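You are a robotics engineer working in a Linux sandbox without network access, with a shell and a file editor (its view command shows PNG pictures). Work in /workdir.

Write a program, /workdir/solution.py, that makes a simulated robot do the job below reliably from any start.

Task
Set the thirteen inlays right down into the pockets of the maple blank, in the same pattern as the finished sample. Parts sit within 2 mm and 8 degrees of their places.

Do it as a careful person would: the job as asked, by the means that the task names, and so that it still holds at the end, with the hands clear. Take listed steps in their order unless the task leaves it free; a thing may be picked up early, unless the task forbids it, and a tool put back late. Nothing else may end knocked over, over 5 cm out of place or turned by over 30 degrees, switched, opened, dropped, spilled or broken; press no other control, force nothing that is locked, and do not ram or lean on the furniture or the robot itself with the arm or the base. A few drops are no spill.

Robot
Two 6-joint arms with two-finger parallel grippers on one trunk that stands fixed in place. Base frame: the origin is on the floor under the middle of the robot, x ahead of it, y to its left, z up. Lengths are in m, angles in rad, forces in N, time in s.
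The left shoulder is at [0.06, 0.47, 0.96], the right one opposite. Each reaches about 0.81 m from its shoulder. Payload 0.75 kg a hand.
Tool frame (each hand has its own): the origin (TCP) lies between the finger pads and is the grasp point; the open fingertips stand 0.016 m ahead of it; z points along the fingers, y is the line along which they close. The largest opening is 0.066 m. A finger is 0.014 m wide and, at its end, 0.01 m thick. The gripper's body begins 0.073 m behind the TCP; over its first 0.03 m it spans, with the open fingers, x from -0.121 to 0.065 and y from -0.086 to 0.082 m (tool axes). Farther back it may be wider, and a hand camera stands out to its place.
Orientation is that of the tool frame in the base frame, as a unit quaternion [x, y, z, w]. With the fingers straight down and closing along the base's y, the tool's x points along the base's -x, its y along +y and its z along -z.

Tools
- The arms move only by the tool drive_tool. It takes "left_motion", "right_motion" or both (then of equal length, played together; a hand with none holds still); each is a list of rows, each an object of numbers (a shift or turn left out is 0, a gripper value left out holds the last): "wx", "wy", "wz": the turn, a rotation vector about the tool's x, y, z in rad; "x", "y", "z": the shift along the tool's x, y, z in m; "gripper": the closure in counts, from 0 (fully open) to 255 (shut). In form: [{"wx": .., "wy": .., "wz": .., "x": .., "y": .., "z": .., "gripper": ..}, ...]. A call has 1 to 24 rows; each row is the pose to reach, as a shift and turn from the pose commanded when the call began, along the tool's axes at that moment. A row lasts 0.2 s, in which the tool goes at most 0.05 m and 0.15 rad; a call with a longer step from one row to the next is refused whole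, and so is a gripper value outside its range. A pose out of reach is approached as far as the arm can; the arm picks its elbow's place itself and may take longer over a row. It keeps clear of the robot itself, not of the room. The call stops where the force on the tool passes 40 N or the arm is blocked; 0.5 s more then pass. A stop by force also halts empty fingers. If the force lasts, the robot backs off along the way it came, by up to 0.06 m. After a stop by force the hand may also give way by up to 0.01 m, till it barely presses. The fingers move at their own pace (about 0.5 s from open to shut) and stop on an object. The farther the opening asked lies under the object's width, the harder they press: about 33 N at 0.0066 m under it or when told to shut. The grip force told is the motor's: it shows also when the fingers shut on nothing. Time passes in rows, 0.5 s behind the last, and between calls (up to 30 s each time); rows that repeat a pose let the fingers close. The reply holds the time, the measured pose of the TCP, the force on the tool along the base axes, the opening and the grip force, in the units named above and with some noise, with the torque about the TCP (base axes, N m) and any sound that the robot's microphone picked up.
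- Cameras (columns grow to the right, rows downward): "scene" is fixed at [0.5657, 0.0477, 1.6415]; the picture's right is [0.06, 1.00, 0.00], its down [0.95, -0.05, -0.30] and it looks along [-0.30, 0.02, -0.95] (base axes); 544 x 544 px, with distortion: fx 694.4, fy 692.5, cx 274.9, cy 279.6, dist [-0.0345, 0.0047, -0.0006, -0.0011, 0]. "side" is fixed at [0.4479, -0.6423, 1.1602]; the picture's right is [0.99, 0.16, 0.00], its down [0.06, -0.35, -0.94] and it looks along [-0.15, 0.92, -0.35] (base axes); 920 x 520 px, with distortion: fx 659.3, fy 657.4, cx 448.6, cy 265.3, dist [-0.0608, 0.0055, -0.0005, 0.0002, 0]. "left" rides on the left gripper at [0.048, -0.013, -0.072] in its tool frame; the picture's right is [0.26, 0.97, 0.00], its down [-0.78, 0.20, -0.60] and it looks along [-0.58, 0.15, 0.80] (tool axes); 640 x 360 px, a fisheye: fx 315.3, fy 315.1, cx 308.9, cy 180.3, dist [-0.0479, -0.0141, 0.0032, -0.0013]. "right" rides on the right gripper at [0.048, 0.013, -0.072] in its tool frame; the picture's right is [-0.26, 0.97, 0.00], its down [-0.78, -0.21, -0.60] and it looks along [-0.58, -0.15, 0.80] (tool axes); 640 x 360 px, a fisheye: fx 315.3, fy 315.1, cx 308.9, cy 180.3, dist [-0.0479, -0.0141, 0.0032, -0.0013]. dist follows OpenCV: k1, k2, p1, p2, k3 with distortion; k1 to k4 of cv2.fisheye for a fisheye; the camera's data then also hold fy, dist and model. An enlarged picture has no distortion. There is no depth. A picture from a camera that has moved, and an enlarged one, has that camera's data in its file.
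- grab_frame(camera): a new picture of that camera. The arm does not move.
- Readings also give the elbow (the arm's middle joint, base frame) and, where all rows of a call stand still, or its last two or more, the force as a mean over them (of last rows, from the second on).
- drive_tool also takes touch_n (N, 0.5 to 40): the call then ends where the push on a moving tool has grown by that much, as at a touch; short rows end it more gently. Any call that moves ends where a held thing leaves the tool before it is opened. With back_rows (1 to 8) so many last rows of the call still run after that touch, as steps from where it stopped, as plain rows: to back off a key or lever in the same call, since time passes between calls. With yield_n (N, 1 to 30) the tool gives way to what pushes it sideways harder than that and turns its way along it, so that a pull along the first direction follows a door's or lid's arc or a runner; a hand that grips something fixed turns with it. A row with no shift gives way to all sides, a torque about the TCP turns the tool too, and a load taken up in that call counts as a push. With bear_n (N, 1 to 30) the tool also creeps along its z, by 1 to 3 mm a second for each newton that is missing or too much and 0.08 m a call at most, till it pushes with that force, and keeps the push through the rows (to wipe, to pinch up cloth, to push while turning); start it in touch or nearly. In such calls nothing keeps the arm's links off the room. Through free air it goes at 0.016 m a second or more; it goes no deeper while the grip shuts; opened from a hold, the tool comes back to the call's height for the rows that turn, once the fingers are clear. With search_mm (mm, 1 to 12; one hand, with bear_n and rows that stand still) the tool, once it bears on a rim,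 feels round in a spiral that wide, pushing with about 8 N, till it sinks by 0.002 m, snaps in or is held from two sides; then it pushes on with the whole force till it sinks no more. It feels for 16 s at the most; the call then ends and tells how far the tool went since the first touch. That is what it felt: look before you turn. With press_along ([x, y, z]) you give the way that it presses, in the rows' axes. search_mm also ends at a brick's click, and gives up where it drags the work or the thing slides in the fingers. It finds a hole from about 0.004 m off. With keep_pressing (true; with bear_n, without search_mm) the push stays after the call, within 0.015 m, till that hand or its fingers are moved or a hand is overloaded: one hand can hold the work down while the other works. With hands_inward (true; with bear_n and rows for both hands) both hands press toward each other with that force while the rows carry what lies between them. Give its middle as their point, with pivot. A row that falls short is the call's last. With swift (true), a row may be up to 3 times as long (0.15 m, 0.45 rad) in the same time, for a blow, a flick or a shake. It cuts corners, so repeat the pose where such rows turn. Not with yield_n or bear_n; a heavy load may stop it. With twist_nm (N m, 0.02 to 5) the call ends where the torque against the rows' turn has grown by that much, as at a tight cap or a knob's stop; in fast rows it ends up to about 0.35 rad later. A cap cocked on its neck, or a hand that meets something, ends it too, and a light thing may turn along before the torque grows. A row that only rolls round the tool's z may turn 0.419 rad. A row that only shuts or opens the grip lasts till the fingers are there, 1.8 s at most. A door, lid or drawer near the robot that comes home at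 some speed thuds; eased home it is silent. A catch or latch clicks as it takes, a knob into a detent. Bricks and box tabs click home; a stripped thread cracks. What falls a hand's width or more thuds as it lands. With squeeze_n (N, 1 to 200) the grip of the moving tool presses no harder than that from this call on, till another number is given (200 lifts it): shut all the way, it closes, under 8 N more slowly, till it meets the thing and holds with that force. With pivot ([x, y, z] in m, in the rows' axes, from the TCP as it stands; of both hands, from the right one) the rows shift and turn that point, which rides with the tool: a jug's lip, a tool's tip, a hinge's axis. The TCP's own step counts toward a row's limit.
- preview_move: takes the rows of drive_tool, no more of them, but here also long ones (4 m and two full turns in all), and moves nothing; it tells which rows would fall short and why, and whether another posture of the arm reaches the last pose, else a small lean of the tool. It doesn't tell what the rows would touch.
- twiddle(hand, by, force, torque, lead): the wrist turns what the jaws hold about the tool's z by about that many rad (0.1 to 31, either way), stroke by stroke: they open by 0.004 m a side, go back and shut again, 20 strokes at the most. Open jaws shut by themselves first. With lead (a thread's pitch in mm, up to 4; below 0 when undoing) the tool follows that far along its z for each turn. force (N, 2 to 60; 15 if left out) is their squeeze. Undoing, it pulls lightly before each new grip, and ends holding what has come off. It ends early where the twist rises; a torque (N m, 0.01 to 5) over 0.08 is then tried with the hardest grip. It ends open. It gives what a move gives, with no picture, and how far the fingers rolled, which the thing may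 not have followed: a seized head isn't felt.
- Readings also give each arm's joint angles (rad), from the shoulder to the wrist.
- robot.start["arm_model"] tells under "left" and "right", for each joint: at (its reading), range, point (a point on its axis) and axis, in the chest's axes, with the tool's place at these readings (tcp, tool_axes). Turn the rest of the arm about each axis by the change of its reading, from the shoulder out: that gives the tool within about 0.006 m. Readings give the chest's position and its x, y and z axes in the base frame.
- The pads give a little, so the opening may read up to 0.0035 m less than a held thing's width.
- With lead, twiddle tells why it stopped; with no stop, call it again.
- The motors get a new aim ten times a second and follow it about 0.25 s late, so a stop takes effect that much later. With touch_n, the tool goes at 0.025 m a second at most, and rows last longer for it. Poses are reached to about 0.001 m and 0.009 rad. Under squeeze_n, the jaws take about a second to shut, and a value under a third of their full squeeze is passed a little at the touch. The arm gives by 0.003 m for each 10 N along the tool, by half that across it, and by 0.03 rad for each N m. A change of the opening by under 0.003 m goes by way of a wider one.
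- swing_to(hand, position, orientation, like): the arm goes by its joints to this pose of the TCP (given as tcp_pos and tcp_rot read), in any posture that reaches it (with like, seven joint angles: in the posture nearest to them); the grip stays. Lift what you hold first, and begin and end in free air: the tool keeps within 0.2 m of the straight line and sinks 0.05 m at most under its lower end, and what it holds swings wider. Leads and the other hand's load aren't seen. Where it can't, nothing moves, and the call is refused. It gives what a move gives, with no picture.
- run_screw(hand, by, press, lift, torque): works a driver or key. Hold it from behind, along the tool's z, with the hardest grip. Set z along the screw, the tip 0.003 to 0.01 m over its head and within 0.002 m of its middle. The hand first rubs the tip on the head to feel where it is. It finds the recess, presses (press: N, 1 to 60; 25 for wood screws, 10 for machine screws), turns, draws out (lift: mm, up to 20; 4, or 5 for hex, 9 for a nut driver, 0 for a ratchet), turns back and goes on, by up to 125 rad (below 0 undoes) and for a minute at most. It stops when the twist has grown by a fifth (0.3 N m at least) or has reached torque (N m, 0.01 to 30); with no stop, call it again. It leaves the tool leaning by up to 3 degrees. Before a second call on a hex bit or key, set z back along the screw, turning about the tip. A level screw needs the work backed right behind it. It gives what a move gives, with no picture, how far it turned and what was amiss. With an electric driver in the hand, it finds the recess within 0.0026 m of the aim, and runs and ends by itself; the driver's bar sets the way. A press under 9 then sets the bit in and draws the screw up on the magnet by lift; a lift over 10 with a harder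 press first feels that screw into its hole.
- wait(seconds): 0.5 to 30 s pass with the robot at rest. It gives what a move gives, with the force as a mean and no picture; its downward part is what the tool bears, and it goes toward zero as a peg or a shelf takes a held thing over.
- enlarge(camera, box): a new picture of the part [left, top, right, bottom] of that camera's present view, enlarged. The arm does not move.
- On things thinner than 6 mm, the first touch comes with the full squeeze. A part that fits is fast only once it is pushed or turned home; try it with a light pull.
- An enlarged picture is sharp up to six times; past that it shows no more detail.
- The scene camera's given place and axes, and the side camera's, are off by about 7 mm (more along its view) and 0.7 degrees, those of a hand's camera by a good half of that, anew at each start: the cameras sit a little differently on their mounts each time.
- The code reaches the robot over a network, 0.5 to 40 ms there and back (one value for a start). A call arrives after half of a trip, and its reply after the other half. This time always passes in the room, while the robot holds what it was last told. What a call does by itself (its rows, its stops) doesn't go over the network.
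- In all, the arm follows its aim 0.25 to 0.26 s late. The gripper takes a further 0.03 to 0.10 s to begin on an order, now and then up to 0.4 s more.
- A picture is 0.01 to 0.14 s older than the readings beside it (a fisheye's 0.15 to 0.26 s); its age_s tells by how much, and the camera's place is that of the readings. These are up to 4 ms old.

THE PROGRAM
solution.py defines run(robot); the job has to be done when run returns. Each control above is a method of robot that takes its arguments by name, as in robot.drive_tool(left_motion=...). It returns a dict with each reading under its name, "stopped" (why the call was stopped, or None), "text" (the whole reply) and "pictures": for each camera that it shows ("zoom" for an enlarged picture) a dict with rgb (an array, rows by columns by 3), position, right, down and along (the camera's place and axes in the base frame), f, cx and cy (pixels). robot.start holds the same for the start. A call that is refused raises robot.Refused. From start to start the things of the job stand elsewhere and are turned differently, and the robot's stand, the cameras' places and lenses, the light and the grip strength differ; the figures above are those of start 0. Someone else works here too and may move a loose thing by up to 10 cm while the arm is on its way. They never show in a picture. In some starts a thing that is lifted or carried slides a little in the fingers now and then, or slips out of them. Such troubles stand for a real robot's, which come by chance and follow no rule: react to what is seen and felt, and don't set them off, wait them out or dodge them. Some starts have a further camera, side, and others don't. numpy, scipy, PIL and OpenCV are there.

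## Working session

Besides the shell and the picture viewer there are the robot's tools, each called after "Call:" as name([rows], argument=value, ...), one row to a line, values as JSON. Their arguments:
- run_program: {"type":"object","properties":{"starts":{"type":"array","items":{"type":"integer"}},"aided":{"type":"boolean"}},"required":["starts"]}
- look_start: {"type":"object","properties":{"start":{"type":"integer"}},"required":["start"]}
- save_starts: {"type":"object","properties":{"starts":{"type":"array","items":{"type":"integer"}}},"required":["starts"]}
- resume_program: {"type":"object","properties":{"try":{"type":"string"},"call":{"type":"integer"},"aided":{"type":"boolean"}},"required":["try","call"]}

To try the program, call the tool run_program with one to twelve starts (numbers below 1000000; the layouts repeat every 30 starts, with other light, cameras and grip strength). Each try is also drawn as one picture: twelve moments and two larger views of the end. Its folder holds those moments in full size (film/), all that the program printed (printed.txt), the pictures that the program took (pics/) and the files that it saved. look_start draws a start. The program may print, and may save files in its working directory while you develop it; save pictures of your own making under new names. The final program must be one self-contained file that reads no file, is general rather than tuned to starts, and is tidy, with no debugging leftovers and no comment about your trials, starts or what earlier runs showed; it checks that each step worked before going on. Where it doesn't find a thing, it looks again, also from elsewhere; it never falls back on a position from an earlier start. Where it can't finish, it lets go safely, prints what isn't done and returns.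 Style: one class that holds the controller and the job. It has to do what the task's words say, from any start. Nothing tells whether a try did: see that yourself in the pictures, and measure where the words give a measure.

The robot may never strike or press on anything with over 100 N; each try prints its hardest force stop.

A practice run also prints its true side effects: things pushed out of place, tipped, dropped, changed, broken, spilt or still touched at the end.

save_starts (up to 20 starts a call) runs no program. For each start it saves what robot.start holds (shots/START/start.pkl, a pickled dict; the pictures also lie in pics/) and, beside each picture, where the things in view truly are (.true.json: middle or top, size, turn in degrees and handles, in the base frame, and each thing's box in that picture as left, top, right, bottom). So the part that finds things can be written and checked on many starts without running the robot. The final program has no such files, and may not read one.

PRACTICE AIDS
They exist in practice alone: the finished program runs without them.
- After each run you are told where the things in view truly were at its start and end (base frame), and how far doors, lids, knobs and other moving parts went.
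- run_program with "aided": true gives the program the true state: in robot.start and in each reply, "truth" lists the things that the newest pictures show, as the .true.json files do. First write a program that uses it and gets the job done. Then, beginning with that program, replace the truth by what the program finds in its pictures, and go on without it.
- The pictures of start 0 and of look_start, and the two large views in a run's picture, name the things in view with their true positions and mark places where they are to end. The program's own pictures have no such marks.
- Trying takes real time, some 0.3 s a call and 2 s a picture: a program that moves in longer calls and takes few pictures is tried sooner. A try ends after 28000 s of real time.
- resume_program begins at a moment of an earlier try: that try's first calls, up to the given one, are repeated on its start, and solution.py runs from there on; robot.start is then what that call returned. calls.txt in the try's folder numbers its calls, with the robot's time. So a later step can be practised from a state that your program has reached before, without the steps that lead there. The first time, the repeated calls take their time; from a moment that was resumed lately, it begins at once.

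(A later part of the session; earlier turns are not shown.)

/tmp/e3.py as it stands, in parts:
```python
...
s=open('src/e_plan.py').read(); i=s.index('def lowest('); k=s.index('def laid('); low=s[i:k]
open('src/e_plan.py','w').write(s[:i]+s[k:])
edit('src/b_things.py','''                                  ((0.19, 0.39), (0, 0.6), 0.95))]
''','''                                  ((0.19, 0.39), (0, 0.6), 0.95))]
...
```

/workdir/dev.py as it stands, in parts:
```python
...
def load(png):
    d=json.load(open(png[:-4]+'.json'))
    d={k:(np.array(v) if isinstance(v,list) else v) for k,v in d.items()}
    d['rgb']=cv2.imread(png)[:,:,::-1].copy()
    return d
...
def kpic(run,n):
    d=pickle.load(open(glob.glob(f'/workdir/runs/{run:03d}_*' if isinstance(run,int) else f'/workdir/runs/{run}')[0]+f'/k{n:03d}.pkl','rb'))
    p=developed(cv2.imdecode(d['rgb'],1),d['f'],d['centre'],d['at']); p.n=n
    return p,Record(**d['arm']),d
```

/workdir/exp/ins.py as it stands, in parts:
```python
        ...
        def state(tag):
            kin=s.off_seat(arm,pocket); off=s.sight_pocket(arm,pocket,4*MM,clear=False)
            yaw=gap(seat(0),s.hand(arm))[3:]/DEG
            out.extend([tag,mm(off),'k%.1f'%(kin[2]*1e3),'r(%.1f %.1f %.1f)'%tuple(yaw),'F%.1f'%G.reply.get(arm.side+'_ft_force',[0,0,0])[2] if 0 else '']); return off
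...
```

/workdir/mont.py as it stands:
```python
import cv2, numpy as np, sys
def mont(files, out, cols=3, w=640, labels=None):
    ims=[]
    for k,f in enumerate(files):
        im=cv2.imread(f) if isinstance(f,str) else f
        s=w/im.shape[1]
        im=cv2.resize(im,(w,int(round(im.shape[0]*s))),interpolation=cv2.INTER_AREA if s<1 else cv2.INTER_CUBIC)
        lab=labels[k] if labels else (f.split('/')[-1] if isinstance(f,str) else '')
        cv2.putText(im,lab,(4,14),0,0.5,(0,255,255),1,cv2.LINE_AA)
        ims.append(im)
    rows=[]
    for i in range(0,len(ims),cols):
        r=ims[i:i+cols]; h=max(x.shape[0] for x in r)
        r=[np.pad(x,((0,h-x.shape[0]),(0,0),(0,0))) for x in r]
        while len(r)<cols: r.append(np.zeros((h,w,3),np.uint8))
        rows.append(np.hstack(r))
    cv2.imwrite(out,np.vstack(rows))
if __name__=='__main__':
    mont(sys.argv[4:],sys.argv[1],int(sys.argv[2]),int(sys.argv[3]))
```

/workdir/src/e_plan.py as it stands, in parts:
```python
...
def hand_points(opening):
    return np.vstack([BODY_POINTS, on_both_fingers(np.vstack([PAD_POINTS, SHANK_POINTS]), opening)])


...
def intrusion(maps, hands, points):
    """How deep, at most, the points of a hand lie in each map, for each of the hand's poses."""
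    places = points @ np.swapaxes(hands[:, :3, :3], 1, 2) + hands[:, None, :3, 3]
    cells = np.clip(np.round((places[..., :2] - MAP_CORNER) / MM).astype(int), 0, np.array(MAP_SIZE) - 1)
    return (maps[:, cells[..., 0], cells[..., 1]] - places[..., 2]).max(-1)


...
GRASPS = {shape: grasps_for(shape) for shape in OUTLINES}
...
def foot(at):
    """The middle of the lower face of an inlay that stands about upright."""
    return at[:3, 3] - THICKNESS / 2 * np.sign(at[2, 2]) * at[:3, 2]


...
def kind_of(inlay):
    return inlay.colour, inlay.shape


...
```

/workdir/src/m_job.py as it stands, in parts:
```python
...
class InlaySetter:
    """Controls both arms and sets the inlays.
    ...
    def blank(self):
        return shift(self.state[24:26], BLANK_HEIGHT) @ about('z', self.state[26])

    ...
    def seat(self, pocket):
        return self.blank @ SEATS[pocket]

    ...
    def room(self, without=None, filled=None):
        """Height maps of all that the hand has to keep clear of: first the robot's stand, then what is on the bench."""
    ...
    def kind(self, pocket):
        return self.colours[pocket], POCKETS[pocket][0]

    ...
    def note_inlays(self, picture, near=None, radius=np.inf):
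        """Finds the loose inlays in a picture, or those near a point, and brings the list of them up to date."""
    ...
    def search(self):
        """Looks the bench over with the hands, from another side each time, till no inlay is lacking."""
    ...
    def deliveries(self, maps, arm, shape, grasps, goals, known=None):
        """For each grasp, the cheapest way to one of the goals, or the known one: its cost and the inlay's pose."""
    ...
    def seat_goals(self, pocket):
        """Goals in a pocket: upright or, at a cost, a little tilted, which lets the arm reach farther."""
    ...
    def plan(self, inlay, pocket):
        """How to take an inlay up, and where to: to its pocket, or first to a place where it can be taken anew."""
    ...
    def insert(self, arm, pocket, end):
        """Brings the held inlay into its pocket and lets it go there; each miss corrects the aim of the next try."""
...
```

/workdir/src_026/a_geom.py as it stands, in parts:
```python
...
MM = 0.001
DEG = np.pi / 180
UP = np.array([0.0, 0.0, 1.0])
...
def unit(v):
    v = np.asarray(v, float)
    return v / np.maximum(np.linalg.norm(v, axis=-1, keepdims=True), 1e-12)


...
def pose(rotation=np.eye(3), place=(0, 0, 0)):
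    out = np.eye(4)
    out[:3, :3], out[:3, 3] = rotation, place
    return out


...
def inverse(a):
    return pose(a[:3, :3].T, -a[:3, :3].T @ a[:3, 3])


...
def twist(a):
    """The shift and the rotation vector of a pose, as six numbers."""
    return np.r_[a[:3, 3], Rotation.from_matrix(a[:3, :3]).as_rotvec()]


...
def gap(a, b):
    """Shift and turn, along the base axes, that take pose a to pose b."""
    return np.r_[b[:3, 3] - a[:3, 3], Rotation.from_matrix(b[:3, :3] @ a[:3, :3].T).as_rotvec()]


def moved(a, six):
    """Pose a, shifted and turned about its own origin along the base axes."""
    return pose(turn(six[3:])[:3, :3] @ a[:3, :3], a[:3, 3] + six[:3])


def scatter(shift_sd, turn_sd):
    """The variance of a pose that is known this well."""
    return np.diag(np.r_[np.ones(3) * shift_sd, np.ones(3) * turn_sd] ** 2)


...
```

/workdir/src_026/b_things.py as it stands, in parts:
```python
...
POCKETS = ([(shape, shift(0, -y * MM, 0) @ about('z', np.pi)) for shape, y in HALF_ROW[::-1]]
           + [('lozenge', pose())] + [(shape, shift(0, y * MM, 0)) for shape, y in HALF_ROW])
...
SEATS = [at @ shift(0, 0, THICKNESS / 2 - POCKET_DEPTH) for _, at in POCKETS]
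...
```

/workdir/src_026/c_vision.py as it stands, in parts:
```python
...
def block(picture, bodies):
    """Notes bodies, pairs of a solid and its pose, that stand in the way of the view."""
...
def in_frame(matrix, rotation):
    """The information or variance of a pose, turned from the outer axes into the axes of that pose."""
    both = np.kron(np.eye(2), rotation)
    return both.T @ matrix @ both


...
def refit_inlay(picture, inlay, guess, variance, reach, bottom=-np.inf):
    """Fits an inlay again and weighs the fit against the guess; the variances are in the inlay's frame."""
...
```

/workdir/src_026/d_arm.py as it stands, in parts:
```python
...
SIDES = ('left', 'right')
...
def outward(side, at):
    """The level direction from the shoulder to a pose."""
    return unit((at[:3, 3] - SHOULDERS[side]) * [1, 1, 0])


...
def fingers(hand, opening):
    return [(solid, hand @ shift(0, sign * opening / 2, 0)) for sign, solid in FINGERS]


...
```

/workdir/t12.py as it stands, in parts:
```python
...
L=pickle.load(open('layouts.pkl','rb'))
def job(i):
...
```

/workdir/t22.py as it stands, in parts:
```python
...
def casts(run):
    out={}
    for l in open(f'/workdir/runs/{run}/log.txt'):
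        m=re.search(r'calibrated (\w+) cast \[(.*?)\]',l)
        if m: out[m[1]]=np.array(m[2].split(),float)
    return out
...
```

View /tmp/m.png

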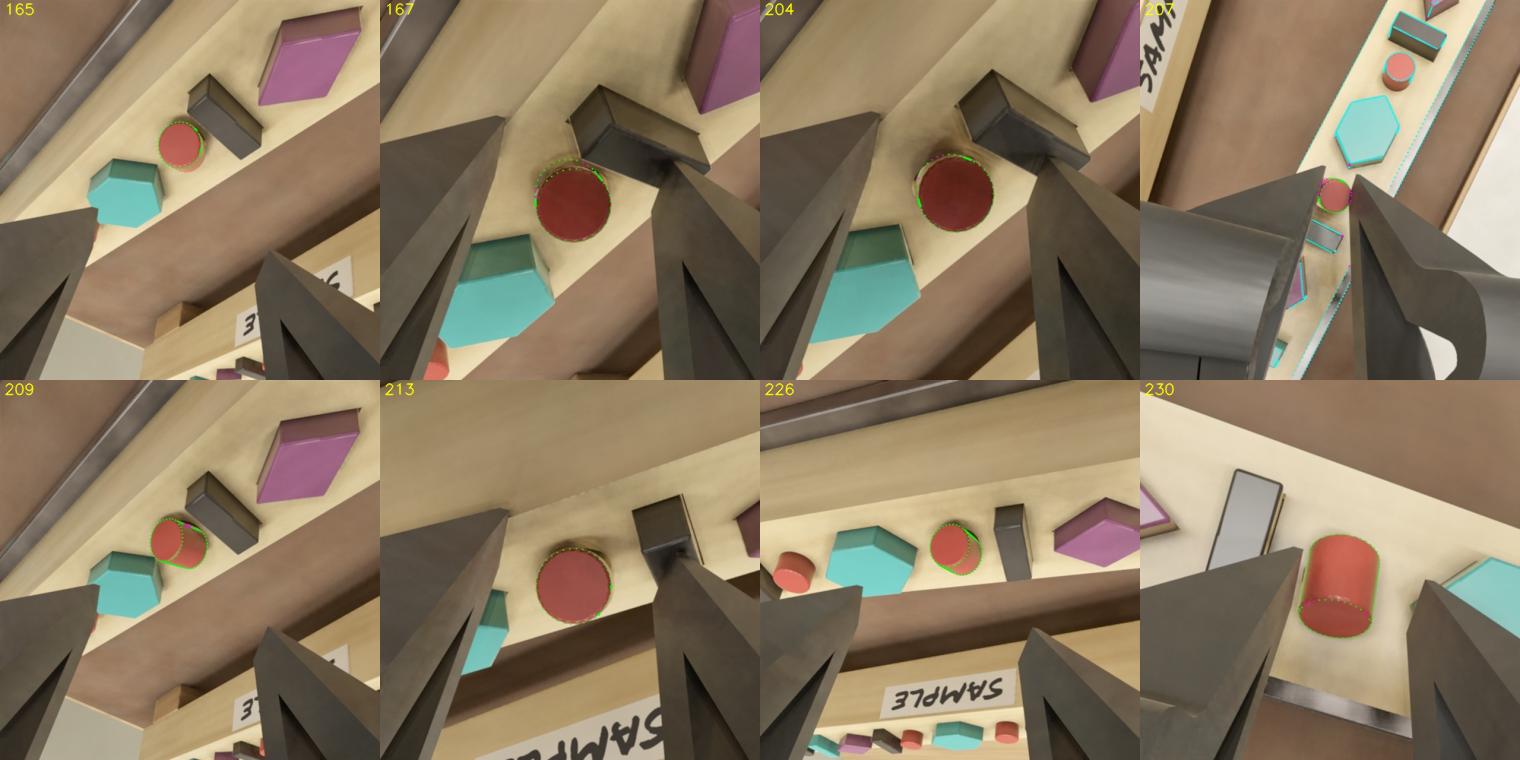

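```bash
cd /workdir; cat dev.py; cat t42.py | head -40; sed -n 1,200p src/a_geom.py | grep -n -A8 -E 'def (scatter|spread|moved|gap|prism|visible_edges)'
```

```text
import glob, json, pickle, time, sys
for f in sorted(glob.glob('/workdir/src/*.py')): exec(compile(open(f).read(),f,'exec'))
np.set_printoptions(precision=4,suppress=True,linewidth=200)
from mont import mont
def load(png):
    d=json.load(open(png[:-4]+'.json'))
    d={k:(np.array(v) if isinstance(v,list) else v) for k,v in d.items()}
    d['rgb']=cv2.imread(png)[:,:,::-1].copy()
    return d
def draw(pic,fits,scale=1,gain=1.0):
    im=np.clip(pic.rgb[:,:,::-1].astype(np.float32)*gain,0,255).astype(np.uint8)
    if scale!=1: im=cv2.resize(im,None,fx=scale,fy=scale,interpolation=cv2.INTER_CUBIC)
    for f in fits:
        if f is None or not hasattr(f,'edges'): continue
        for p,h in zip(project(pic,carry(f.at,f.edges.points)),f.hits):
            if np.abs(p).max()<5000: cv2.circle(im,tuple(np.round(((p+0.5)*scale-0.5)*16).astype(int)),14,(0,255,0) if h>0.4 else (255,0,255),-1,cv2.LINE_AA,4)
    return im
def show(six): return '[%s |%s]'%(' '.join('%6.2f'%x for x in six[:3]*1000),' '.join('%6.2f'%x for x in six[3:]/DEG))
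def kpic(run,n):
    d=pickle.load(open(glob.glob(f'/workdir/runs/{run:03d}_*' if isinstance(run,int) else f'/workdir/runs/{run}')[0]+f'/k{n:03d}.pkl','rb'))
    p=developed(cv2.imdecode(d['rgb'],1),d['f'],d['centre'],d['at']); p.n=n
    return p,Record(**d['arm']),d
from dev import *
class R: start=pickle.load(open(f'/workdir/shots/22/start.pkl','rb'))
j=InlaySetter(R); j.colours='red black teal purple black red teal red black purple teal black red'.split()
S={}
for n in (115,117,118,121):
    p,arm,d=kpic('027_start292',n); j.state[24:]=twist(d['blank'])[[0,1,5]]; j.bench=d['bench']; j.board=d['board']; j.sample=d['sample']; j.done=d['done']; j.loose=[]
    p.cast=np.array([-0.0425,0.0541]) if arm.side=='right' else colour_cast([p],j.blank,MAPLE); block(p,fingers(p.at@inverse(arm.mount),arm.opening)); f=j.note_inlays(p,np.array([.604,-.01,.795]),.035); S[n]=f[0] if f else None
    print(n,[(x.shape,(x.pose[:3,3]*1e3).round(1),round(x.merit/x.count,2)) for x in f])
ph=S[118]
for n in (115,117,121):
    x=S[n]; print(n,'apart %.1f'%(apart(x,ph)*1e3),'clash',clashing(ph,x),clashing(x,ph),end=' ')
    j.loose=[x,ph]; a=j.plan(x,4).cost; j.loose=[x]; print('plan with phantom %.1f without %.1f'%(a,j.plan(x,4).cost))
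from t12 import job
69:def gap(a, b):
70-    """Shift and turn, along the base axes, that take pose a to pose b."""
71-    return np.r_[b[:3, 3] - a[:3, 3], Rotation.from_matrix(b[:3, :3] @ a[:3, :3].T).as_rotvec()]
72-
73-
74:def moved(a, six):
75-    """Pose a, shifted and turned about its own origin along the base axes."""
76-    return pose(turn(six[3:])[:3, :3] @ a[:3, :3], a[:3, 3] + six[:3])
77-
78-
79:def scatter(shift_sd, turn_sd):
80-    """The variance of a pose that is known this well."""
81-    return np.diag(np.r_[np.ones(3) * shift_sd, np.ones(3) * turn_sd] ** 2)
82-
83-
84:def spread(shift_sd, turn_sd):
85-    """The information on a pose that is known this well."""
86-    return np.linalg.inv(scatter(shift_sd, turn_sd))
87-
88-
89-# ---------------------------------------------------------------- solids
90-
91-def ring(radius, count=36):
92-    angles = np.arange(count) * 2 * np.pi / count
--
132:def prism(outline, bottom, top, radius=0.0, step=0.7 * MM):
133-    core = grown(outline, -radius)
134-    ones = np.ones(len(core))
135-    return frustum(np.c_[core, ones * (bottom + radius)], np.c_[core, ones * (top - radius)], radius, step)
136-
137-
138-def rectangle(half_x, half_y):
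139-    return np.array([[half_x, -half_y], [half_x, half_y], [-half_x, half_y], [-half_x, -half_y]])
140-
--
161:def visible_edges(solid, eye):
162-    """The edges that an eye, given in the solid's frame, sees: its outline and, less sharply, its creases."""
163-    view = unit(eye - solid.points)
164-    first, second = (solid.first * view).sum(1), (solid.second * view).sum(1)
165-    rim = first * second < 0
166-    sharp = (solid.first * solid.second).sum(1) < 0.9
167-    keep = rim | (sharp & (first > 0.1) & (second > 0.1))
168-    middle = unit(solid.first + solid.second)
169-    across = unit(np.cross(solid.tangents, view))
```

```bash
cd /workdir; cat > held_ds.py <<'EOF'
from dev import *
import re
cases=[]
for f in sorted(sum((glob.glob(f'runs/{r}_start*/log.txt') for r in ('021','022','023','024','027','028')),[])):
    run=f.split('/')[1]; L=open(f).read().split('\n'); casts={}; pend=[]; res=None
    for i,l in enumerate(L):
        m=re.search(r'calibrated (\w+) cast \[\s*(\S+)\s+(\S+)\s*\]',l)
        if m: casts[m.group(1)]=np.array([float(m.group(2)),float(m.group(3))])
        if 'fingers 0.0' in l: pend=[]; res=None
        m=re.search(r'held pic (\d+) \w+ s([\d.]+)',l)
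        if m: pend.append((int(m.group(1)),'SLID' in l,float(m.group(2))))
        m=re.search(r'blank pic (\d+) (\d+)',l)
        if m: bp=int(m.group(1)); pocket=int(m.group(2))
        if 'RESULT' in l: res=(bp,pocket,np.array([float(x) for x in re.search(r'\((.*?)\)',l).group(1).split()])*MM)
        m=re.search(r' (HOME|OUT|PROUD) |MISHAP',l)
        if m and res and pend:
            if any(s or q<0.7 for _,s,q in pend) or np.linalg.norm(res[2][:2])>1.3*MM or res[2][2]>2*MM:
                cases.append(Record(run=run,pics=[n for n,_,_ in pend],res=res,out=m.group(0).strip(),casts=casts,slid=any(s for _,s,_ in pend)))
            pend=[]; res=None
pickle.dump([vars(c) for c in cases],open('held_ds.pkl','wb')); print(len(cases),sum(len(c.pics) for c in cases),sum(c.slid for c in cases))
EOF
python3 held_ds.py; cat src/d_arm.py | grep -n -A6 'def outward'; sed -n 1,30p src/a_geom.py
```

```text
179 555 59
68:def outward(side, at):
69-    """The level direction from the shoulder to a pose."""
70-    return unit((at[:3, 3] - SHOULDERS[side]) * [1, 1, 0])
71-
72-
73-def between(a, b, share):
74-    return moved(a, gap(a, b) * share)
"""Sets thirteen inlays into the pockets of the maple blank, in the pattern of the sample.

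Lengths are in metres and angles in radians; a pose is a 4 x 4 matrix. The hand frame is the tool
frame moved forward to the fingertips. The blank's frame lies in the middle of its top face, with y
along the row of pockets. An inlay's frame lies in its middle, with the axes it has when it is set.
"""
import itertools
from types import SimpleNamespace as Record

import cv2
import numpy as np
from scipy import ndimage
from scipy.spatial.transform import Rotation

cv2.setNumThreads(1)

MM = 0.001
DEG = np.pi / 180
UP = np.array([0.0, 0.0, 1.0])


# ---------------------------------------------------------------- poses

def unit(v):
    v = np.asarray(v, float)
    return v / np.maximum(np.linalg.norm(v, axis=-1, keepdims=True), 1e-12)


def pairings(first, second):
    """Each of the first values with each of the second, as two flat arrays; the first changes the faster."""
```

```bash
cd /workdir; cat > held_ev.py <<'EOF'
from dev import *
import copy,multiprocessing as mp
cases=[Record(**c) for c in pickle.load(open('held_ds.pkl','rb'))]
def refit(held,hand,mount,picture,v):
    variance = scatter([1 * MM, 0.2 * MM, 1 * MM], [0.7 * DEG, 1.5 * DEG, 1.5 * DEG])
    variance = in_frame(variance, held.gripped[:3, :3])
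    sight = unit((held.at[:3, 3] - mount[:3, 3]) * [1, 0, 1])
    def worth(fit):
        g=gap(held.gripped, inverse(hand)@fit.pose)
        return fit.merit - fit.count*(0.9 * np.linalg.norm(g[3:])+v.pen*abs(g[:3]@sight)/MM)
    fit = refit_inlay(picture, held, hand @ held.gripped, variance, 0)
    if v.on and (fit.support < 0.7 or np.linalg.norm(gap(hand @ held.gripped, fit.pose)[:3]) > 1.2 * MM):
        guesses = [hand @ moved(held.gripped, np.r_[sight * ahead * MM, 0, angle * DEG, 0]) for ahead in v.ahead for angle in (0, 10, -10, 22, -22)]
        wide=9*variance
        if v.depth:
            across=np.cross([0,1,0],sight); B=np.c_[across,[0,1,0],sight]
            wide=in_frame(in_frame(scatter([3*MM,v.y*MM,v.depth*MM],[2.1*DEG,4.5*DEG,4.5*DEG]),B.T),held.gripped[:3,:3])
            wide[3:,3:]=9*variance[3:,3:]
        slid = max((refit_inlay(picture, held, guess, wide, 7 * MM) for guess in guesses), key=worth)
        if worth(slid) > worth(fit) + 0.1 * fit.count and slid.support > 0.6:
            fit, held.gripped = slid, inverse(hand) @ slid.pose
    if fit.support > 0.45: held.at = inverse(hand) @ fit.pose
    return fit.support
V={'off':Record(on=0,pen=0),'cur':Record(on=1,pen=0,ahead=(0,4,-4),depth=0),'no4':Record(on=1,pen=0,ahead=(0,),depth=0),
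   'd1.5':Record(on=1,pen=0,ahead=(0,),depth=1.5,y=.6),'d1':Record(on=1,pen=0,ahead=(0,),depth=1,y=.6),'pen':Record(on=1,pen=0.05,ahead=(0,4,-4),depth=0)}
def one(c):
    try:
        P=[kpic(c.run,n) for n in c.pics]; pr,ar,dr=kpic(c.run,c.res[0])
        if not hasattr(P[0][1].held,'gripped'): return None
    except Exception as e: return None
    hand=pr.at@inverse(ar.mount); seat=dr['blank']@SEATS[c.res[1]]; o=outward(ar.side,seat); R=np.array([o,np.cross(UP,o),UP])
    true=foot(hand@ar.held.at)-R.T@c.res[2]; out={}
    for k,v in V.items():
        held=copy.deepcopy(P[0][1].held); ss=[]
        for p,a,d in P:
            p.cast=c.casts[a.side]; h=p.at@inverse(a.mount); p.bodies=[]; p.free=p.rgb.any(-1); block(p,fingers(h,held.width+0.2*MM)); ss.append(refit(held,h,a.mount,p,v))
        out[k]=(R@(foot(hand@held.at)-true)*1e3,min(ss))
    return c.run,c.pics,held.shape,c.out,c.slid,out
if __name__=='__main__':
    with mp.Pool(2) as pool: res=[r for r in pool.map(one,cases,1) if r]
    pickle.dump(res,open('held_ev.pkl','wb'))
    for run,pics,shape,o,slid,out in res:
        if slid: print(run[1:3],run[9:],pics[-1],shape[:3],o[:4],' | '.join('%4.1f %4.1f s%.1f'%(np.hypot(*e[:2]),e[2],s) for e,s in out.values()))
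    for k in V:
        E=np.array([r[5][k][0] for r in res if r[3]=='HOME' and r[4]]); print(k,len(E),'lat rms %.2f'%np.sqrt((E[:,:2]**2).sum(1).mean()),'z mean %.2f sd %.2f'%(E[:,2].mean(),E[:,2].std()))
EOF
OMP_NUM_THREADS=1 OPENBLAS_NUM_THREADS=1 timeout 570 python3 held_ev.py
```

```text
(no output)
```

```bash
cd /workdir; cat /tmp/bash_jobs.*/*/rc 2>/dev/null | tail -1; ls -la held_ev.pkl; cat > /tmp/t.py <<'EOF'
import sys; sys.path.insert(0,'/workdir')
from held_ev import *
t=time.time(); c=[c for c in cases if c.slid][-1]; print(c); print(one(c)); print(time.time()-t)
EOF
timeout 200 python3 /tmp/t.py
```

```text
0
namespace(run='028_start322', pics=[129, 130], res=(131, 6, array([-0.0008, -0.0004,  0.0021])), out='HOME', casts={'left': array([-0.0111,  0.0337]), 'right': array([-0.0246,  0.0518])}, slid=True)
('028_start322', [129, 130], 'lozenge', 'HOME', True, {'off': (array([0.0321, 0.6702, 1.6305]), np.float64(0.5801237644525526)), 'cur': (array([-0.8, -0.4,  2.1]), np.float64(0.8420506781015985)), 'no4': (array([-0.0108, -0.1435,  1.7162]), np.float64(0.8412413200746609)), 'd1.5': (array([ 0.1509, -0.0902,  1.637 ]), np.float64(0.841335488976682)), 'd1': (array([ 0.2471, -0.058 ,  1.5906]), np.float64(0.8405327724401208)), 'pen': (array([0.7205, 0.1119, 1.3189]), np.float64(0.8385858565781632))})
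6.321019887924194ls: cannot access 'held_ev.pkl': No such file or directory
```

```bash
cd /workdir; sed -i 's/pool.map(one,cases,1)/pool.map(one,[c for c in cases if c.slid],1)/' held_ev.py; OMP_NUM_THREADS=1 OPENBLAS_NUM_THREADS=1 timeout 575 python3 held_ev.py
```

```text
21 153 119 dia HOME  0.1  4.0 s0.7 |  1.1  0.4 s0.9 |  1.1  0.4 s0.9 |  0.9  2.2 s0.8 |  0.9  2.8 s0.8 |  0.9  2.1 s0.8
21 156 19 arr HOME  0.6 -1.1 s0.7 |  0.5 -0.1 s0.8 |  0.5 -0.1 s0.8 |  0.5 -0.1 s0.8 |  0.5 -0.1 s0.8 |  0.5 -0.1 s0.8
21 157 55 loz HOME  1.9  2.2 s0.6 |  1.1  1.9 s0.8 |  0.4  1.4 s0.8 |  0.6  1.6 s0.8 |  0.8  1.7 s0.8 |  1.1  1.9 s0.8
21 158 30 bar PROU  1.3  2.5 s0.7 |  1.3 -2.5 s0.8 |  1.5  4.0 s0.9 |  1.6  2.8 s0.9 |  1.6  2.3 s0.9 |  1.3 -2.5 s0.8
21 158 113 bar HOME  2.1  2.8 s0.6 |  1.3  1.5 s0.7 |  2.1  2.8 s0.6 |  2.1  2.8 s0.6 |  2.1  2.8 s0.6 |  1.6  2.7 s0.7
21 160 24 arr OUT  2.7  4.7 s0.8 |  2.5  2.3 s0.8 |  2.6  3.1 s0.8 |  2.5  3.9 s0.8 |  2.5  4.1 s0.8 |  2.7  4.7 s0.8
21 160 112 arr HOME  1.2 -0.6 s0.7 |  0.5  1.8 s0.8 |  1.2 -0.6 s0.7 |  1.2 -0.6 s0.7 |  1.2 -0.6 s0.7 |  1.2 -0.6 s0.7
21 172 76 bar HOME  1.3  2.8 s0.6 |  1.6  1.6 s0.6 |  1.1  2.8 s0.6 |  1.1  3.2 s0.6 |  1.2  3.0 s0.6 |  1.3  2.8 s0.6
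21 172 103 loz HOME  1.3  0.9 s0.6 |  1.2  0.9 s0.8 |  0.4  1.4 s0.8 |  1.2  0.9 s0.8 |  1.7  0.7 s0.8 |  1.2  0.9 s0.8
21 172 132 dot HOME  1.4  4.0 s0.7 |  2.6 -0.7 s0.7 |  1.4  4.0 s0.7 |  1.4  4.0 s0.7 |  1.4  4.0 s0.7 |  1.4  4.0 s0.7
21 174 29 bar HOME  0.5 -0.9 s0.7 |  0.4  1.0 s0.8 |  0.3 -1.1 s0.7 |  0.3 -0.7 s0.7 |  0.3 -0.9 s0.7 |  0.4  1.0 s0.8
21 177 20 arr HOME  1.5  2.1 s0.6 |  0.6  1.0 s0.7 |  1.4  2.1 s0.7 |  1.5  2.2 s0.7 |  1.5  2.2 s0.7 |  1.4  2.1 s0.7
22 187 83 loz HOME  1.0  0.5 s0.6 |  1.6 -0.3 s0.7 |  1.6 -0.3 s0.7 |  1.1  0.0 s0.7 |  1.2  0.3 s0.7 |  1.6 -0.3 s0.7
22 187 110 bar HOME  2.0  1.9 s0.6 |  0.5 -0.3 s0.8 |  0.6  1.2 s0.8 |  0.6  1.1 s0.8 |  0.6  1.1 s0.8 |  0.6  1.2 s0.8
22 188 86 bar OUT  1.4  4.7 s0.8 |  0.9  1.7 s0.8 |  1.6  5.2 s0.9 |  1.6  4.8 s0.9 |  1.6  4.6 s0.9 |  0.9  1.7 s0.8
22 188 106 bar HOME  2.8  9.6 s0.7 |  2.5  2.0 s0.7 |  2.8  9.6 s0.7 |  2.8  9.6 s0.7 |  2.8  9.6 s0.7 |  2.8  9.6 s0.7
22 190 42 dot OUT  3.8  5.2 s0.7 |  3.0  1.6 s0.9 |  3.0  1.6 s0.9 |  2.9  3.2 s0.9 |  2.9  3.8 s0.9 |  2.9  3.6 s0.9
22 200 60 loz HOME  2.3  3.4 s0.2 |  0.6  0.4 s0.8 |  0.6  0.4 s0.8 |  0.5  0.5 s0.8 |  0.5  0.5 s0.8 |  0.4  0.6 s0.8
22 202 108 loz HOME  1.3  0.9 s0.6 |  1.6  0.5 s0.9 |  0.6  0.9 s0.9 |  0.8  0.8 s0.9 |  1.0  0.8 s0.9 |  1.6  0.5 s0.9
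22 204 79 bar OUT  3.1  3.0 s0.7 |  1.6  0.7 s0.7 |  3.1  3.0 s0.6 |  3.1  2.8 s0.6 |  3.1  2.7 s0.6 |  1.5  1.2 s0.6
23 211 84 dot OUT  2.2  4.1 s0.7 |  1.3 -1.5 s0.7 |  1.3  0.5 s0.7 |  1.3  2.5 s0.8 |  1.3  3.0 s0.7 |  2.2  4.1 s0.7
23 211 125 dot HOME  0.3  1.9 s0.6 |  1.1  2.2 s0.8 |  0.7 -0.0 s0.8 |  0.9  0.7 s0.8 |  1.0  1.0 s0.8 |  1.1  1.5 s0.8
23 212 70 loz HOME  0.6  2.0 s0.6 |  0.5  1.8 s0.9 |  0.6  1.4 s0.9 |  0.4  1.6 s0.9 |  0.4  1.7 s0.9 |  0.5  1.8 s0.9
23 213 51 bar HOME  1.4 -2.9 s0.5 |  0.9  0.9 s0.9 |  0.2  0.3 s0.8 |  0.1  0.3 s0.8 |  0.1  0.3 s0.8 |  0.2  0.3 s0.8
23 213 81 bar HOME  1.4 -0.1 s0.5 |  0.7  1.2 s0.8 |  0.7  1.2 s0.8 |  0.9  1.3 s0.7 |  1.1  1.3 s0.8 |  0.7  1.2 s0.8
23 215 29 bar HOME  1.8  1.2 s0.5 |  1.3  1.5 s0.6 |  1.3  1.5 s0.6 |  1.2  1.4 s0.6 |  1.2  1.3 s0.6 |  1.3  1.5 s0.6
23 215 122 arr OUT  2.9 -0.3 s0.7 |  2.4 -1.2 s0.8 |  2.0  0.1 s0.8 |  2.3 -0.8 s0.8 |  2.4 -0.8 s0.8 |  2.4 -1.2 s0.8
23 219 79 bar OUT  1.5 -0.5 s0.7 |  2.1  2.8 s0.8 |  2.5  2.3 s0.8 |  2.6  0.6 s0.8 |  2.7 -0.0 s0.8 |  2.3  0.2 s0.8
23 221 41 bar OUT  0.3  0.1 s0.7 |  1.3 -0.6 s0.9 |  1.3 -0.6 s0.9 |  1.3 -0.9 s0.8 |  1.3 -0.9 s0.8 |  1.3 -0.6 s0.9
23 223 64 dot OUT  0.7  3.2 s0.7 |  0.5 -1.0 s0.8 |  0.4  0.6 s0.8 |  0.4  2.3 s0.8 |  0.4  2.7 s0.8 |  0.7  3.2 s0.7
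23 226 65 dot HOME  0.5 -0.2 s0.7 |  0.2 -1.0 s0.8 |  0.2 -1.0 s0.8 |  0.2 -0.3 s0.8 |  0.2 -0.1 s0.8 |  0.5 -0.2 s0.7
23 227 47 bar HOME  1.3 -0.4 s0.6 |  0.7  3.1 s0.6 |  1.3 -0.4 s0.6 |  1.3 -0.4 s0.6 |  1.3 -0.4 s0.6 |  1.3 -0.4 s0.6
24 147 47 dia HOME  0.9 -0.2 s0.7 |  1.5  1.0 s0.9 |  1.3 -0.6 s0.7 |  1.4  0.0 s0.8 |  0.9 -0.2 s0.7 |  1.3 -0.6 s0.7
27 285 152 dia HOME  1.5  2.5 s0.7 |  0.6  1.0 s0.8 |  0.9  1.9 s0.8 |  1.2  2.1 s0.8 |  1.3  2.2 s0.8 |  0.9  1.9 s0.8
27 288 22 arr HOME  1.3  1.6 s0.6 |  1.5  2.1 s0.8 |  1.5  2.1 s0.8 |  1.1  1.5 s0.8 |  1.0  1.3 s0.8 |  1.0  1.1 s0.7
27 288 46 dot HOME  0.8  1.0 s0.5 |  0.6  0.7 s0.7 |  0.6  0.7 s0.7 |  0.6  0.7 s0.7 |  0.6  0.7 s0.7 |  0.6  0.7 s0.7
27 288 54 bar OUT  1.9  4.7 s0.7 |  1.4  2.0 s0.7 |  2.0  4.8 s0.7 |  2.3  4.2 s0.7 |  2.0  4.4 s0.7 |  2.3  4.2 s0.7
27 288 67 bar HOME  0.6  3.8 s0.8 |  1.1  1.9 s0.8 |  0.6  3.8 s0.8 |  0.6  3.8 s0.8 |  0.6  3.8 s0.8 |  1.1  1.9 s0.8
27 288 126 dia HOME  0.7  2.4 s0.7 |  0.4  1.1 s0.7 |  0.7  2.6 s0.7 |  0.5  2.1 s0.7 |  0.4  2.0 s0.7 |  0.7  2.4 s0.7
27 288 135 dot HOME  0.4  1.5 s0.6 |  0.6  2.4 s0.8 |  0.4  1.0 s0.8 |  0.4  1.1 s0.8 |  0.4  1.1 s0.8 |  0.4  1.0 s0.8
27 288 151 dot HOME  1.2  2.0 s0.6 |  0.5  1.5 s0.9 |  0.5  1.5 s0.9 |  0.5  1.3 s0.9 |  0.5  1.2 s0.9 |  0.5  1.5 s0.9
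27 289 104 dia HOME  0.1  0.4 s0.7 |  0.3  0.2 s0.7 |  0.3  0.2 s0.7 |  0.4  0.1 s0.7 |  0.4  0.1 s0.7 |  0.3  0.2 s0.7
27 289 121 arr HOME  2.4  2.2 s0.8 |  1.1  3.0 s0.9 |  0.6  4.1 s0.9 |  1.4  2.5 s0.9 |  1.7  1.9 s0.9 |  2.4  2.2 s0.8
27 292 149 dot PROU  1.3 -1.7 s0.6 |  0.9 -0.2 s0.8 |  0.9 -0.2 s0.8 |  0.3  0.1 s0.8 |  0.6  0.2 s0.8 |  1.0  0.3 s0.7
27 292 159 loz HOME  1.3  3.0 s0.7 |  0.2  2.5 s0.9 |  0.2  2.5 s0.9 |  0.8  2.9 s0.9 |  1.2  3.0 s0.9 |  1.0  3.0 s0.9
28 294 91 bar HOME  1.9  3.9 s0.7 |  2.0  2.3 s0.7 |  2.0  2.3 s0.7 |  2.1  3.2 s0.7 |  2.1  3.5 s0.7 |  1.6  3.5 s0.7
28 296 89 bar HOME  0.7  1.0 s0.7 |  0.3 -0.2 s0.7 |  0.6  1.0 s0.7 |  0.7  1.0 s0.7 |  0.7  1.0 s0.7 |  0.6  1.0 s0.7
28 298 109 dia OUT  1.0  3.7 s0.8 |  0.9  2.2 s0.8 |  0.9  2.9 s0.8 |  0.9  3.1 s0.8 |  0.9  3.1 s0.8 |  1.0  4.0 s0.8
28 299 29 bar HOME  0.5  0.9 s0.6 |  2.0  1.8 s0.8 |  1.4  1.2 s0.8 |  1.2  1.0 s0.8 |  1.1  0.9 s0.8 |  1.5  1.4 s0.8
28 299 67 dot HOME  0.3  3.7 s0.6 |  0.6 -0.5 s0.7 |  0.3  3.7 s0.6 |  0.3  3.7 s0.6 |  0.3  3.7 s0.6 |  0.3  3.7 s0.6
28 303 116 bar MISH  3.7  4.2 s0.4 |  3.5  4.6 s0.8 |  3.5  5.1 s0.7 |  3.5  5.1 s0.7 |  3.5  5.2 s0.7 |  3.5  5.1 s0.7
28 303 160 loz HOME  0.1  2.1 s0.3 |  1.2  0.1 s0.9 |  0.2  0.8 s0.9 |  0.2  0.9 s0.9 |  0.3  1.0 s0.9 |  1.1  1.6 s0.9
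28 307 68 loz HOME  2.0  3.8 s0.4 |  0.4  0.7 s0.8 |  0.4  0.7 s0.8 |  1.4  1.2 s0.9 |  1.7  1.3 s0.9 |  1.8  1.4 s0.9
28 307 154 dia HOME  4.2  1.4 s0.8 |  1.4  3.6 s0.8 |  2.4  2.8 s0.8 |  4.0  1.6 s0.8 |  4.7  1.1 s0.8 |  4.2  1.4 s0.8
28 307 256 arr PROU  2.8  3.3 s0.3 |  1.6  2.4 s0.6 |  1.7  2.5 s0.6 |  2.2  2.9 s0.6 |  2.5  3.2 s0.6 |  1.6  2.4 s0.6
28 308 100 bar MISH  3.4  3.4 s0.7 |  2.1  1.6 s0.7 |  1.1  2.3 s0.7 |  2.1  3.0 s0.7 |  2.7  3.3 s0.7 |  3.4  3.4 s0.7
28 314 89 dot OUT  2.8  3.0 s0.7 |  2.4  0.2 s0.8 |  2.8  3.0 s0.7 |  2.8  3.0 s0.7 |  2.8  3.0 s0.7 |  2.8  3.0 s0.7
28 314 159 dot OUT  1.6  5.4 s0.7 |  1.8 -0.1 s0.9 |  1.5  1.6 s0.8 |  3.1  4.7 s0.8 |  3.0  5.1 s0.8 |  1.4  5.5 s0.8
28 322 130 loz HOME  0.7  1.6 s0.6 |  0.9  2.1 s0.8 |  0.1  1.7 s0.8 |  0.2  1.6 s0.8 |  0.3  1.6 s0.8 |  0.7  1.3 s0.8
off 41 lat rms 1.48 z mean 1.76 sd 1.99
cur 41 lat rms 1.16 z mean 1.19 sd 1.07
no4 41 lat rms 1.10 z mean 1.51 sd 1.85
d1.5 41 lat rms 1.23 z mean 1.57 sd 1.75
d1 41 lat rms 1.33 z mean 1.57 sd 1.76
pen 41 lat rms 1.34 z mean 1.57 sd 1.69
```

```bash
cd /workdir; cat t12.py | head -30; cat > stuck.py <<'EOF'
from dev import *
import re,multiprocessing as mp
cases=[]
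for f in sorted(sum((glob.glob(f'runs/{r}_start*/log.txt') for r in ('022','023','027','028')),[])):
    run=f.split('/')[1]; L=open(f).read().split('\n'); casts={}; zeros={}; last=None
    for i,l in enumerate(L):
        m=re.search(r'calibrated (\w+) cast \[\s*(\S+)\s+(\S+)\s*\] \[(.*?)\]',l)
        if m: casts[m.group(1)]=np.array([float(m.group(2)),float(m.group(3))]); zeros[m.group(1)]=np.array(m.group(4).split(),float)*DEG
        m=re.search(r'found pic (\d+) (\w+) (\w+) \((\S+) (\S+) (\S+)\)',l)
        n=re.search(r'plan (\d+) .*cost (\S+)',L[i+1]) if i+1<len(L) else None
        if m and n and float(m.group(6))>788 and ('track' in L[i+2] or 'MISHAP' in L[i+2]):
            res=next((k for k in L[i+2:] if re.search('MISHAP|held pic',k)),'')
            cases.append(Record(run=run,pic=int(m.group(1)),kind=m.group(2,3),place=np.array(m.group(4,5,6),float)*MM,pocket=int(n.group(1)),cost=n.group(2),casts=casts,zeros=zeros,res='ok' if 'held pic' in res else res.split('MISHAP')[1][-32:]))
class R: start=pickle.load(open(f'/workdir/shots/22/start.pkl','rb'))
def setup(c):
    j=InlaySetter(R); j.colours='red black teal purple black red teal red black purple teal black red'.split(); j.colours[c.pocket]=c.kind[0]
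    p,arm,d=kpic(c.run,c.pic); j.state[24:]=twist(d['blank'])[[0,1,5]]; j.bench=d['bench']; j.board=d['board']; j.sample=d['sample']; j.done=d['done']; j.loose=[]
    for s in SIDES: j.state[j.arms[s].zeros]=c.zeros[s]
    p.cast=c.casts[arm.side]; block(p,fingers(p.at@inverse(arm.mount),arm.opening)); f=[x for x in j.note_inlays(p,c.place,.035) if kind_of(x)==c.kind]
    return j,min(f,key=lambda x:np.linalg.norm(x.pose[:3,3]-c.place))
def one(c):
    try: j,x=setup(c)
    except Exception as e: return str(e)
    def desc(p): return '%.1f'%p.cost+('/%.1f'%(intrusion(j.room(x),p.hand[None],hand_points(p.width+8*MM))[1,0]*1e3) if np.isfinite(p.cost) else '')
    out=[c.run[1:3],c.run[9:],str(c.pic),c.kind[1],'x%.0f t%.0f'%(x.pose[0,3]*1e3,np.degrees(np.arccos(abs(x.pose[2,2])))),desc(j.plan(x,c.pocket))]
    near=[k for k in j.done if np.linalg.norm(j.seat(k)[:3,3]-x.pose[:3,3])<35*MM]
    for k in near:
        j.done.remove(k); out.append('-%d:'%k+desc(j.plan(x,c.pocket))); j.done.add(k)
    if len(near)>1: j.done-=set(near); out.append('-all:'+desc(j.plan(x,c.pocket))); j.done|=set(near)
    j.state[24]-=.032; x.pose[0,3]-=.032; out.append('slide:'+desc(j.plan(x,c.pocket)))
    return ' '.join(out+[c.res])
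if __name__=='__main__':
    with mp.Pool(2) as pool:
        for r in pool.imap(one,cases): print(r,flush=True)
EOF
OMP_NUM_THREADS=1 OPENBLAS_NUM_THREADS=1 timeout 575 python3 stuck.py
```

```text
# offline planning over the layouts (flat and lying inlays from truth)
from dev import *
L=pickle.load(open('layouts.pkl','rb'))
def job(i):
    class R: start=pickle.load(open(f'/workdir/shots/{i}/start.pkl','rb'))
    j=InlaySetter(R); p=as_picture(R.start['pictures']['scene'])
    sc,B=match_row(p,contrast(p,8),shift(.55,0,.788),(.2,.25),np.arange(-10,11)*DEG)
    j.assume_blank(B); j.bench=j.blank; j.colours='red black teal purple black red teal red black purple teal black red'.split()
    j.find_board(p); j.sample=j.blank@shift(.1,0,.02)
    for t in L[i]:
        if not t['name'].endswith(' inlay'): continue
        c,sh=t['name'].split()[:2]; T=shift(t['centre'])@about('z',(t['yaw']+90)*DEG)
        if t['tilt']>70:
            n=np.r_[side_normals(OUTLINES[sh])[1 if sh=='bar' else 0],0]; T=T@turn(np.cross(n,-UP)*np.pi/2); T=laid(sh,T,TABLE if t['centre'][2]<.7505 else BOARD_HEIGHT)
        elif t['tilt']>5: T=T@turn(np.r_[ring(1,7)[i%7],0]*t['tilt']*DEG)
        j.loose.append(Record(colour=c,shape=sh,pose=T,resting=not 5<t['tilt']<70,support=1.,tilt=t['tilt']))
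    return j
if __name__=='__main__':
  for i in map(int,sys.argv[1:]):
    j=job(i); out=[]; t0=time.time(); j.order_pockets(); out.append('ord %.0fs'%(time.time()-t0))
    while j.open_pockets():
        task=j.next_task()
        if np.isinf(task.plan.cost):
            for x in j.loose:
                free={s:Record(costs=np.zeros(len(GRASPS[x.shape].costs)),goals=[None]*999,poses=np.zeros((999,4,4))) for s in SIDES}
                puts=[min(j.deliveries(j.room(),a,x.shape,GRASPS[x.shape],j.seat_goals(k)).costs.min() for a in j.arms.values()) for k in j.candidates(kind_of(x))[1]]
                out.append(f"\n   STUCK {x.shape} {x.tilt} rel {carry(inverse(j.blank),x.pose[:3,3])*1000} abs {x.pose[:2,3]} pick {j.best_pick(j.room(x),x.shape,x.pose,free).cost:.1f} puts {np.array(puts)}")
            break
        k,inl,pl=task.pocket,task.inlay,task.plan; o=f"{inl.shape[:2]}{k}{'' if inl.tilt==0 else '/%d'%inl.tilt}:{pl.cost:.1f}"
        n=0
22 188 94 bar x605 t14 2.5/-3.5 slide:1.0/-6.4 ok
22 190 76 dot x600 t0 0.6/-1.7 -0:0.5/-3.1 -2:0.6/-6.8 -all:0.4/-6.8 slide:0.3/-2.5 ok
23 211 121 dot x550 t46 1.8/-0.2 -6:1.8/-0.2 -8:0.5/-0.9 -all:0.4/-0.5 slide:1.6/0.7 ok
23 215 128 arrow x542 t22 1.2/-4.3 -11:1.2/-4.3 slide:0.3/-8.3 ok
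23 219 125 bar x549 t25 1.3/-2.4 slide:0.5/-4.3  on the black bar as they should
23 219 129 bar x558 t59 1.5/-0.3 slide:0.7/-0.3 ok
23 221 88 arrow x505 t13 0.0/-7.2 slide:0.0/-7.2 ok
23 221 102 bar x503 t20 0.0/-6.3 slide:0.0/-7.5 ok
23 223 101 dot x549 t30 0.6/0.1 -4:0.1/-5.3 slide:0.2/-0.9 se on the red dot as they should
23 223 107 dot x553 t42 2.6/3.5 -4:0.2/-3.2 slide:1.7/3.3 ok
27 288 109 bar x457 t30 0.5/-1.5 slide:0.5/-1.5 ok
27 292 111 bar x602 t14 4.7/-4.1 slide:2.3/-4.1 ded pose is now the measured one
27 292 118 bar x592 t37 8.8/-4.2 slide:5.1/-0.2  the black bar cannot be reached
27 292 121 bar x605 t28 9.3/1.1 slide:4.8/-1.4  the black bar cannot be reached
27 292 125 bar x607 t31 10.9/1.9 slide:4.5/-0.3 ok
28 296 118 arrow x454 t53 6.8/2.0 -1:1.5/-2.9 slide:6.8/2.0  on the red arrow as they should
28 296 124 arrow x455 t36 1.4/-0.1 -1:1.4/-4.1 slide:1.4/-0.1 ok
28 296 131 arrow x457 t0 0.0/-6.8 -1:0.0/-6.8 slide:0.0/-6.8 ok
28 298 143 diamond x597 t24 0.9/-4.6 -2:0.9/-4.6 -4:0.9/-4.6 -all:0.9/-4.6 slide:0.6/-5.0 ok
28 298 154 diamond x592 t23 2.3/-3.1 -8:2.3/-3.1 -10:2.3/-3.1 -all:2.3/-3.1 slide:1.6/-0.5 he purple diamond as they should
28 298 158 diamond x591 t0 1.2/-4.2 -8:1.2/-4.2 -10:1.2/-6.8 -all:1.2/-6.8 slide:0.7/-2.2 he purple diamond as they should
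28 298 162 diamond x593 t0 1.2/-4.3 -8:1.2/-4.3 -10:1.2/-6.7 -all:1.2/-6.7 slide:0.7/-4.7 ok
28 307 129 bar x600 t14 0.5/-6.7 slide:0.3/-6.9 ok
28 307 159 dot x602 t40 2.9/-1.3 -10:2.9/-1.3 -12:1.0/-0.2 -all:0.9/-0.2 slide:1.5/-1.3 ded pose is now the measured one
28 307 184 dot x601 t59 8.2/2.1 -10:8.2/2.1 -12:4.3/-0.5 -all:4.1/-0.5 slide:6.5/1.3 ded pose is now the measured one
28 307 200 dot x606 t55 11.4/4.7 -10:11.4/4.7 -12:4.4/-0.3 -all:4.2/-0.3 slide:7.9/2.6  on the black dot as they should
28 307 206 dot x608 t54 inf -10:inf -12:4.4/-0.6 -all:4.3/-0.6 slide:8.0/8.6  the black dot cannot be reached
28 307 220 dot x610 t90 8.7/3.9 -10:8.7/3.9 -12:4.3/0.1 -all:3.0/-0.6 slide:7.4/4.5  black dot is not under the hand
28 307 226 dot x608 t49 9.4/7.2 -10:9.4/7.2 -12:4.6/-1.1 -all:4.4/-1.1 slide:8.3/6.8  on the black dot as they should
28 307 248 arrow x609 t40 5.5/-2.4 -11:3.3/-4.4 slide:3.5/-2.4 ok
28 314 95 dot x598 t23 2.5/-0.2 -6:2.5/-0.2 -8:1.4/-3.4 -all:1.3/-3.4 slide:1.4/-0.2 he red dot is not under the hand
28 314 151 dot x600 t31 3.5/0.6 -6:3.5/0.6 -8:2.4/-1.0 -all:2.3/0.1 slide:2.1/0.7 ok
28 314 165 dot x599 t41 3.8/-0.8 -6:3.8/-0.8 -8:2.0/-0.2 -all:1.8/-0.2 slide:1.0/-1.6 se on the red dot as they should
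28 314 202 dot x599 t43 3.4/-0.8 -6:3.4/-0.8 -8:2.0/-2.1 -all:2.0/-2.1 slide:1.1/-1.6 ok
28 314 209 dot x600 t60 6.5/2.3 -6:4.4/0.1 -8:0.9/0.1 -all:0.6/-1.6 slide:4.2/0.7 se on the red dot as they should
28 314 226 dot x600 t58 6.9/3.8 -6:6.9/3.8 -8:2.5/-0.3 -all:1.4/-1.2 slide:4.9/4.9 se on the red dot as they should
28 314 232 dot x601 t68 inf -6:inf -8:5.5/1.8 -all:3.1/-0.6 slide:7.6/1.7  the red dot cannot be reached
28 314 244 dot x601 t67 inf -6:inf -8:5.2/1.4 -all:2.8/-1.1 slide:6.9/6.2  the red dot cannot be reached
```

```bash
cd /workdir; cat > t43.py <<'EOF'
from t12 import *
import multiprocessing as mp
def one(i):
    j=job(i); j.loose=[]
    def cost(pocket, filled):
        shape, maps = POCKETS[pocket][0], j.room(filled=filled)
        return min(50, *((j.deliveries(maps, arm, shape, GRASPS[shape], j.seat_goals(pocket)).costs + GRASPS[shape].costs).min() for arm in j.arms.values()))
    return '%2d x%.0f both: '%(i,j.blank[0,3]*1e3)+' '.join('%4.1f'%cost(k,[n for n in (k-1,k+1) if 0<=n<13]) for k in range(13))+'\n        none: '+' '.join('%4.1f'%cost(k,[]) for k in range(13))
with mp.Pool(2) as pool:
    for r in pool.imap(one,[3,7,8,10,14,22,24,28,1,2]): print(r,flush=True)
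EOF
OMP_NUM_THREADS=1 OPENBLAS_NUM_THREADS=1 timeout 575 python3 t43.py
```

```text
 3 x610 both:  2.1  0.5  4.0  0.5 50.0  0.7  0.6  0.6  2.6  0.2  1.1  0.2  0.3
        none:  1.5  0.3  0.7  0.5  4.5  0.5  0.6  0.2  0.3  0.2  0.1  0.1  0.3
 7 x594 both:  0.2  0.2  0.7  0.2  2.2  0.6  0.6  0.7  3.8  0.3  1.8  0.3  0.5
        none:  0.2  0.1  0.2  0.2  0.4  0.3  0.6  0.5  0.9  0.3  0.3  0.1  0.5
 8 x605 both:  0.1  0.1  0.5  0.1  0.8  0.2  0.4  0.6  4.2  0.7 50.0  0.6  3.5
        none:  0.1  0.0  0.1  0.1  0.1  0.1  0.4  0.3  1.1  0.7  2.7  0.4  1.7
10 x606 both:  1.6  0.4  3.2  0.4 50.0  0.7  0.6  0.6  2.5  0.2  1.0  0.2  0.3
        none:  1.4  0.2  0.5  0.4  3.3  0.6  0.6  0.3  0.3  0.2  0.1  0.1  0.3
14 x593 both:  0.9  0.3  2.6  0.4  5.3  0.7  0.5  0.3  1.4  0.1  0.6  0.1  0.1
        none:  0.9  0.2  0.4  0.4  2.0  0.5  0.5  0.2  0.3  0.1  0.1  0.1  0.1
22 x594 both:  0.6  0.3  2.2  0.4  4.7  0.8  0.5  0.4  1.7  0.1  0.7  0.1  0.2
        none:  0.6  0.2  0.4  0.4  2.0  0.6  0.5  0.2  0.3  0.1  0.1  0.1  0.2
24 x612 both:  0.2  0.1  0.8  0.1  2.0  0.4  0.5  0.6 50.0  0.7 50.0  0.6  3.4
        none:  0.2  0.1  0.1  0.1  0.2  0.2  0.5  0.4  2.7  0.7  1.7  0.4  1.6
28 x594 both:  0.1  0.1  0.5  0.1  0.7  0.2  0.4  0.6  3.8  0.6  4.2  0.6  2.4
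        none:  0.1  0.0  0.1  0.1  0.1  0.1  0.4  0.3  0.9  0.6  1.2  0.3  1.5
 1 x552 both:  0.1  0.1  0.6  0.2  1.4  0.3  0.3  0.1  0.5  0.1  0.4  0.1  0.0
        none:  0.1  0.1  0.2  0.2  0.5  0.2  0.3  0.1  0.1  0.1  0.0  0.0  0.0
 2 x554 both:  0.0  0.1  0.4  0.1  0.6  0.2  0.4  0.3  1.0  0.1  0.5  0.1  0.1
        none:  0.0  0.0  0.1  0.1  0.2  0.1  0.4  0.2  0.3  0.1  0.1  0.1  0.1
```

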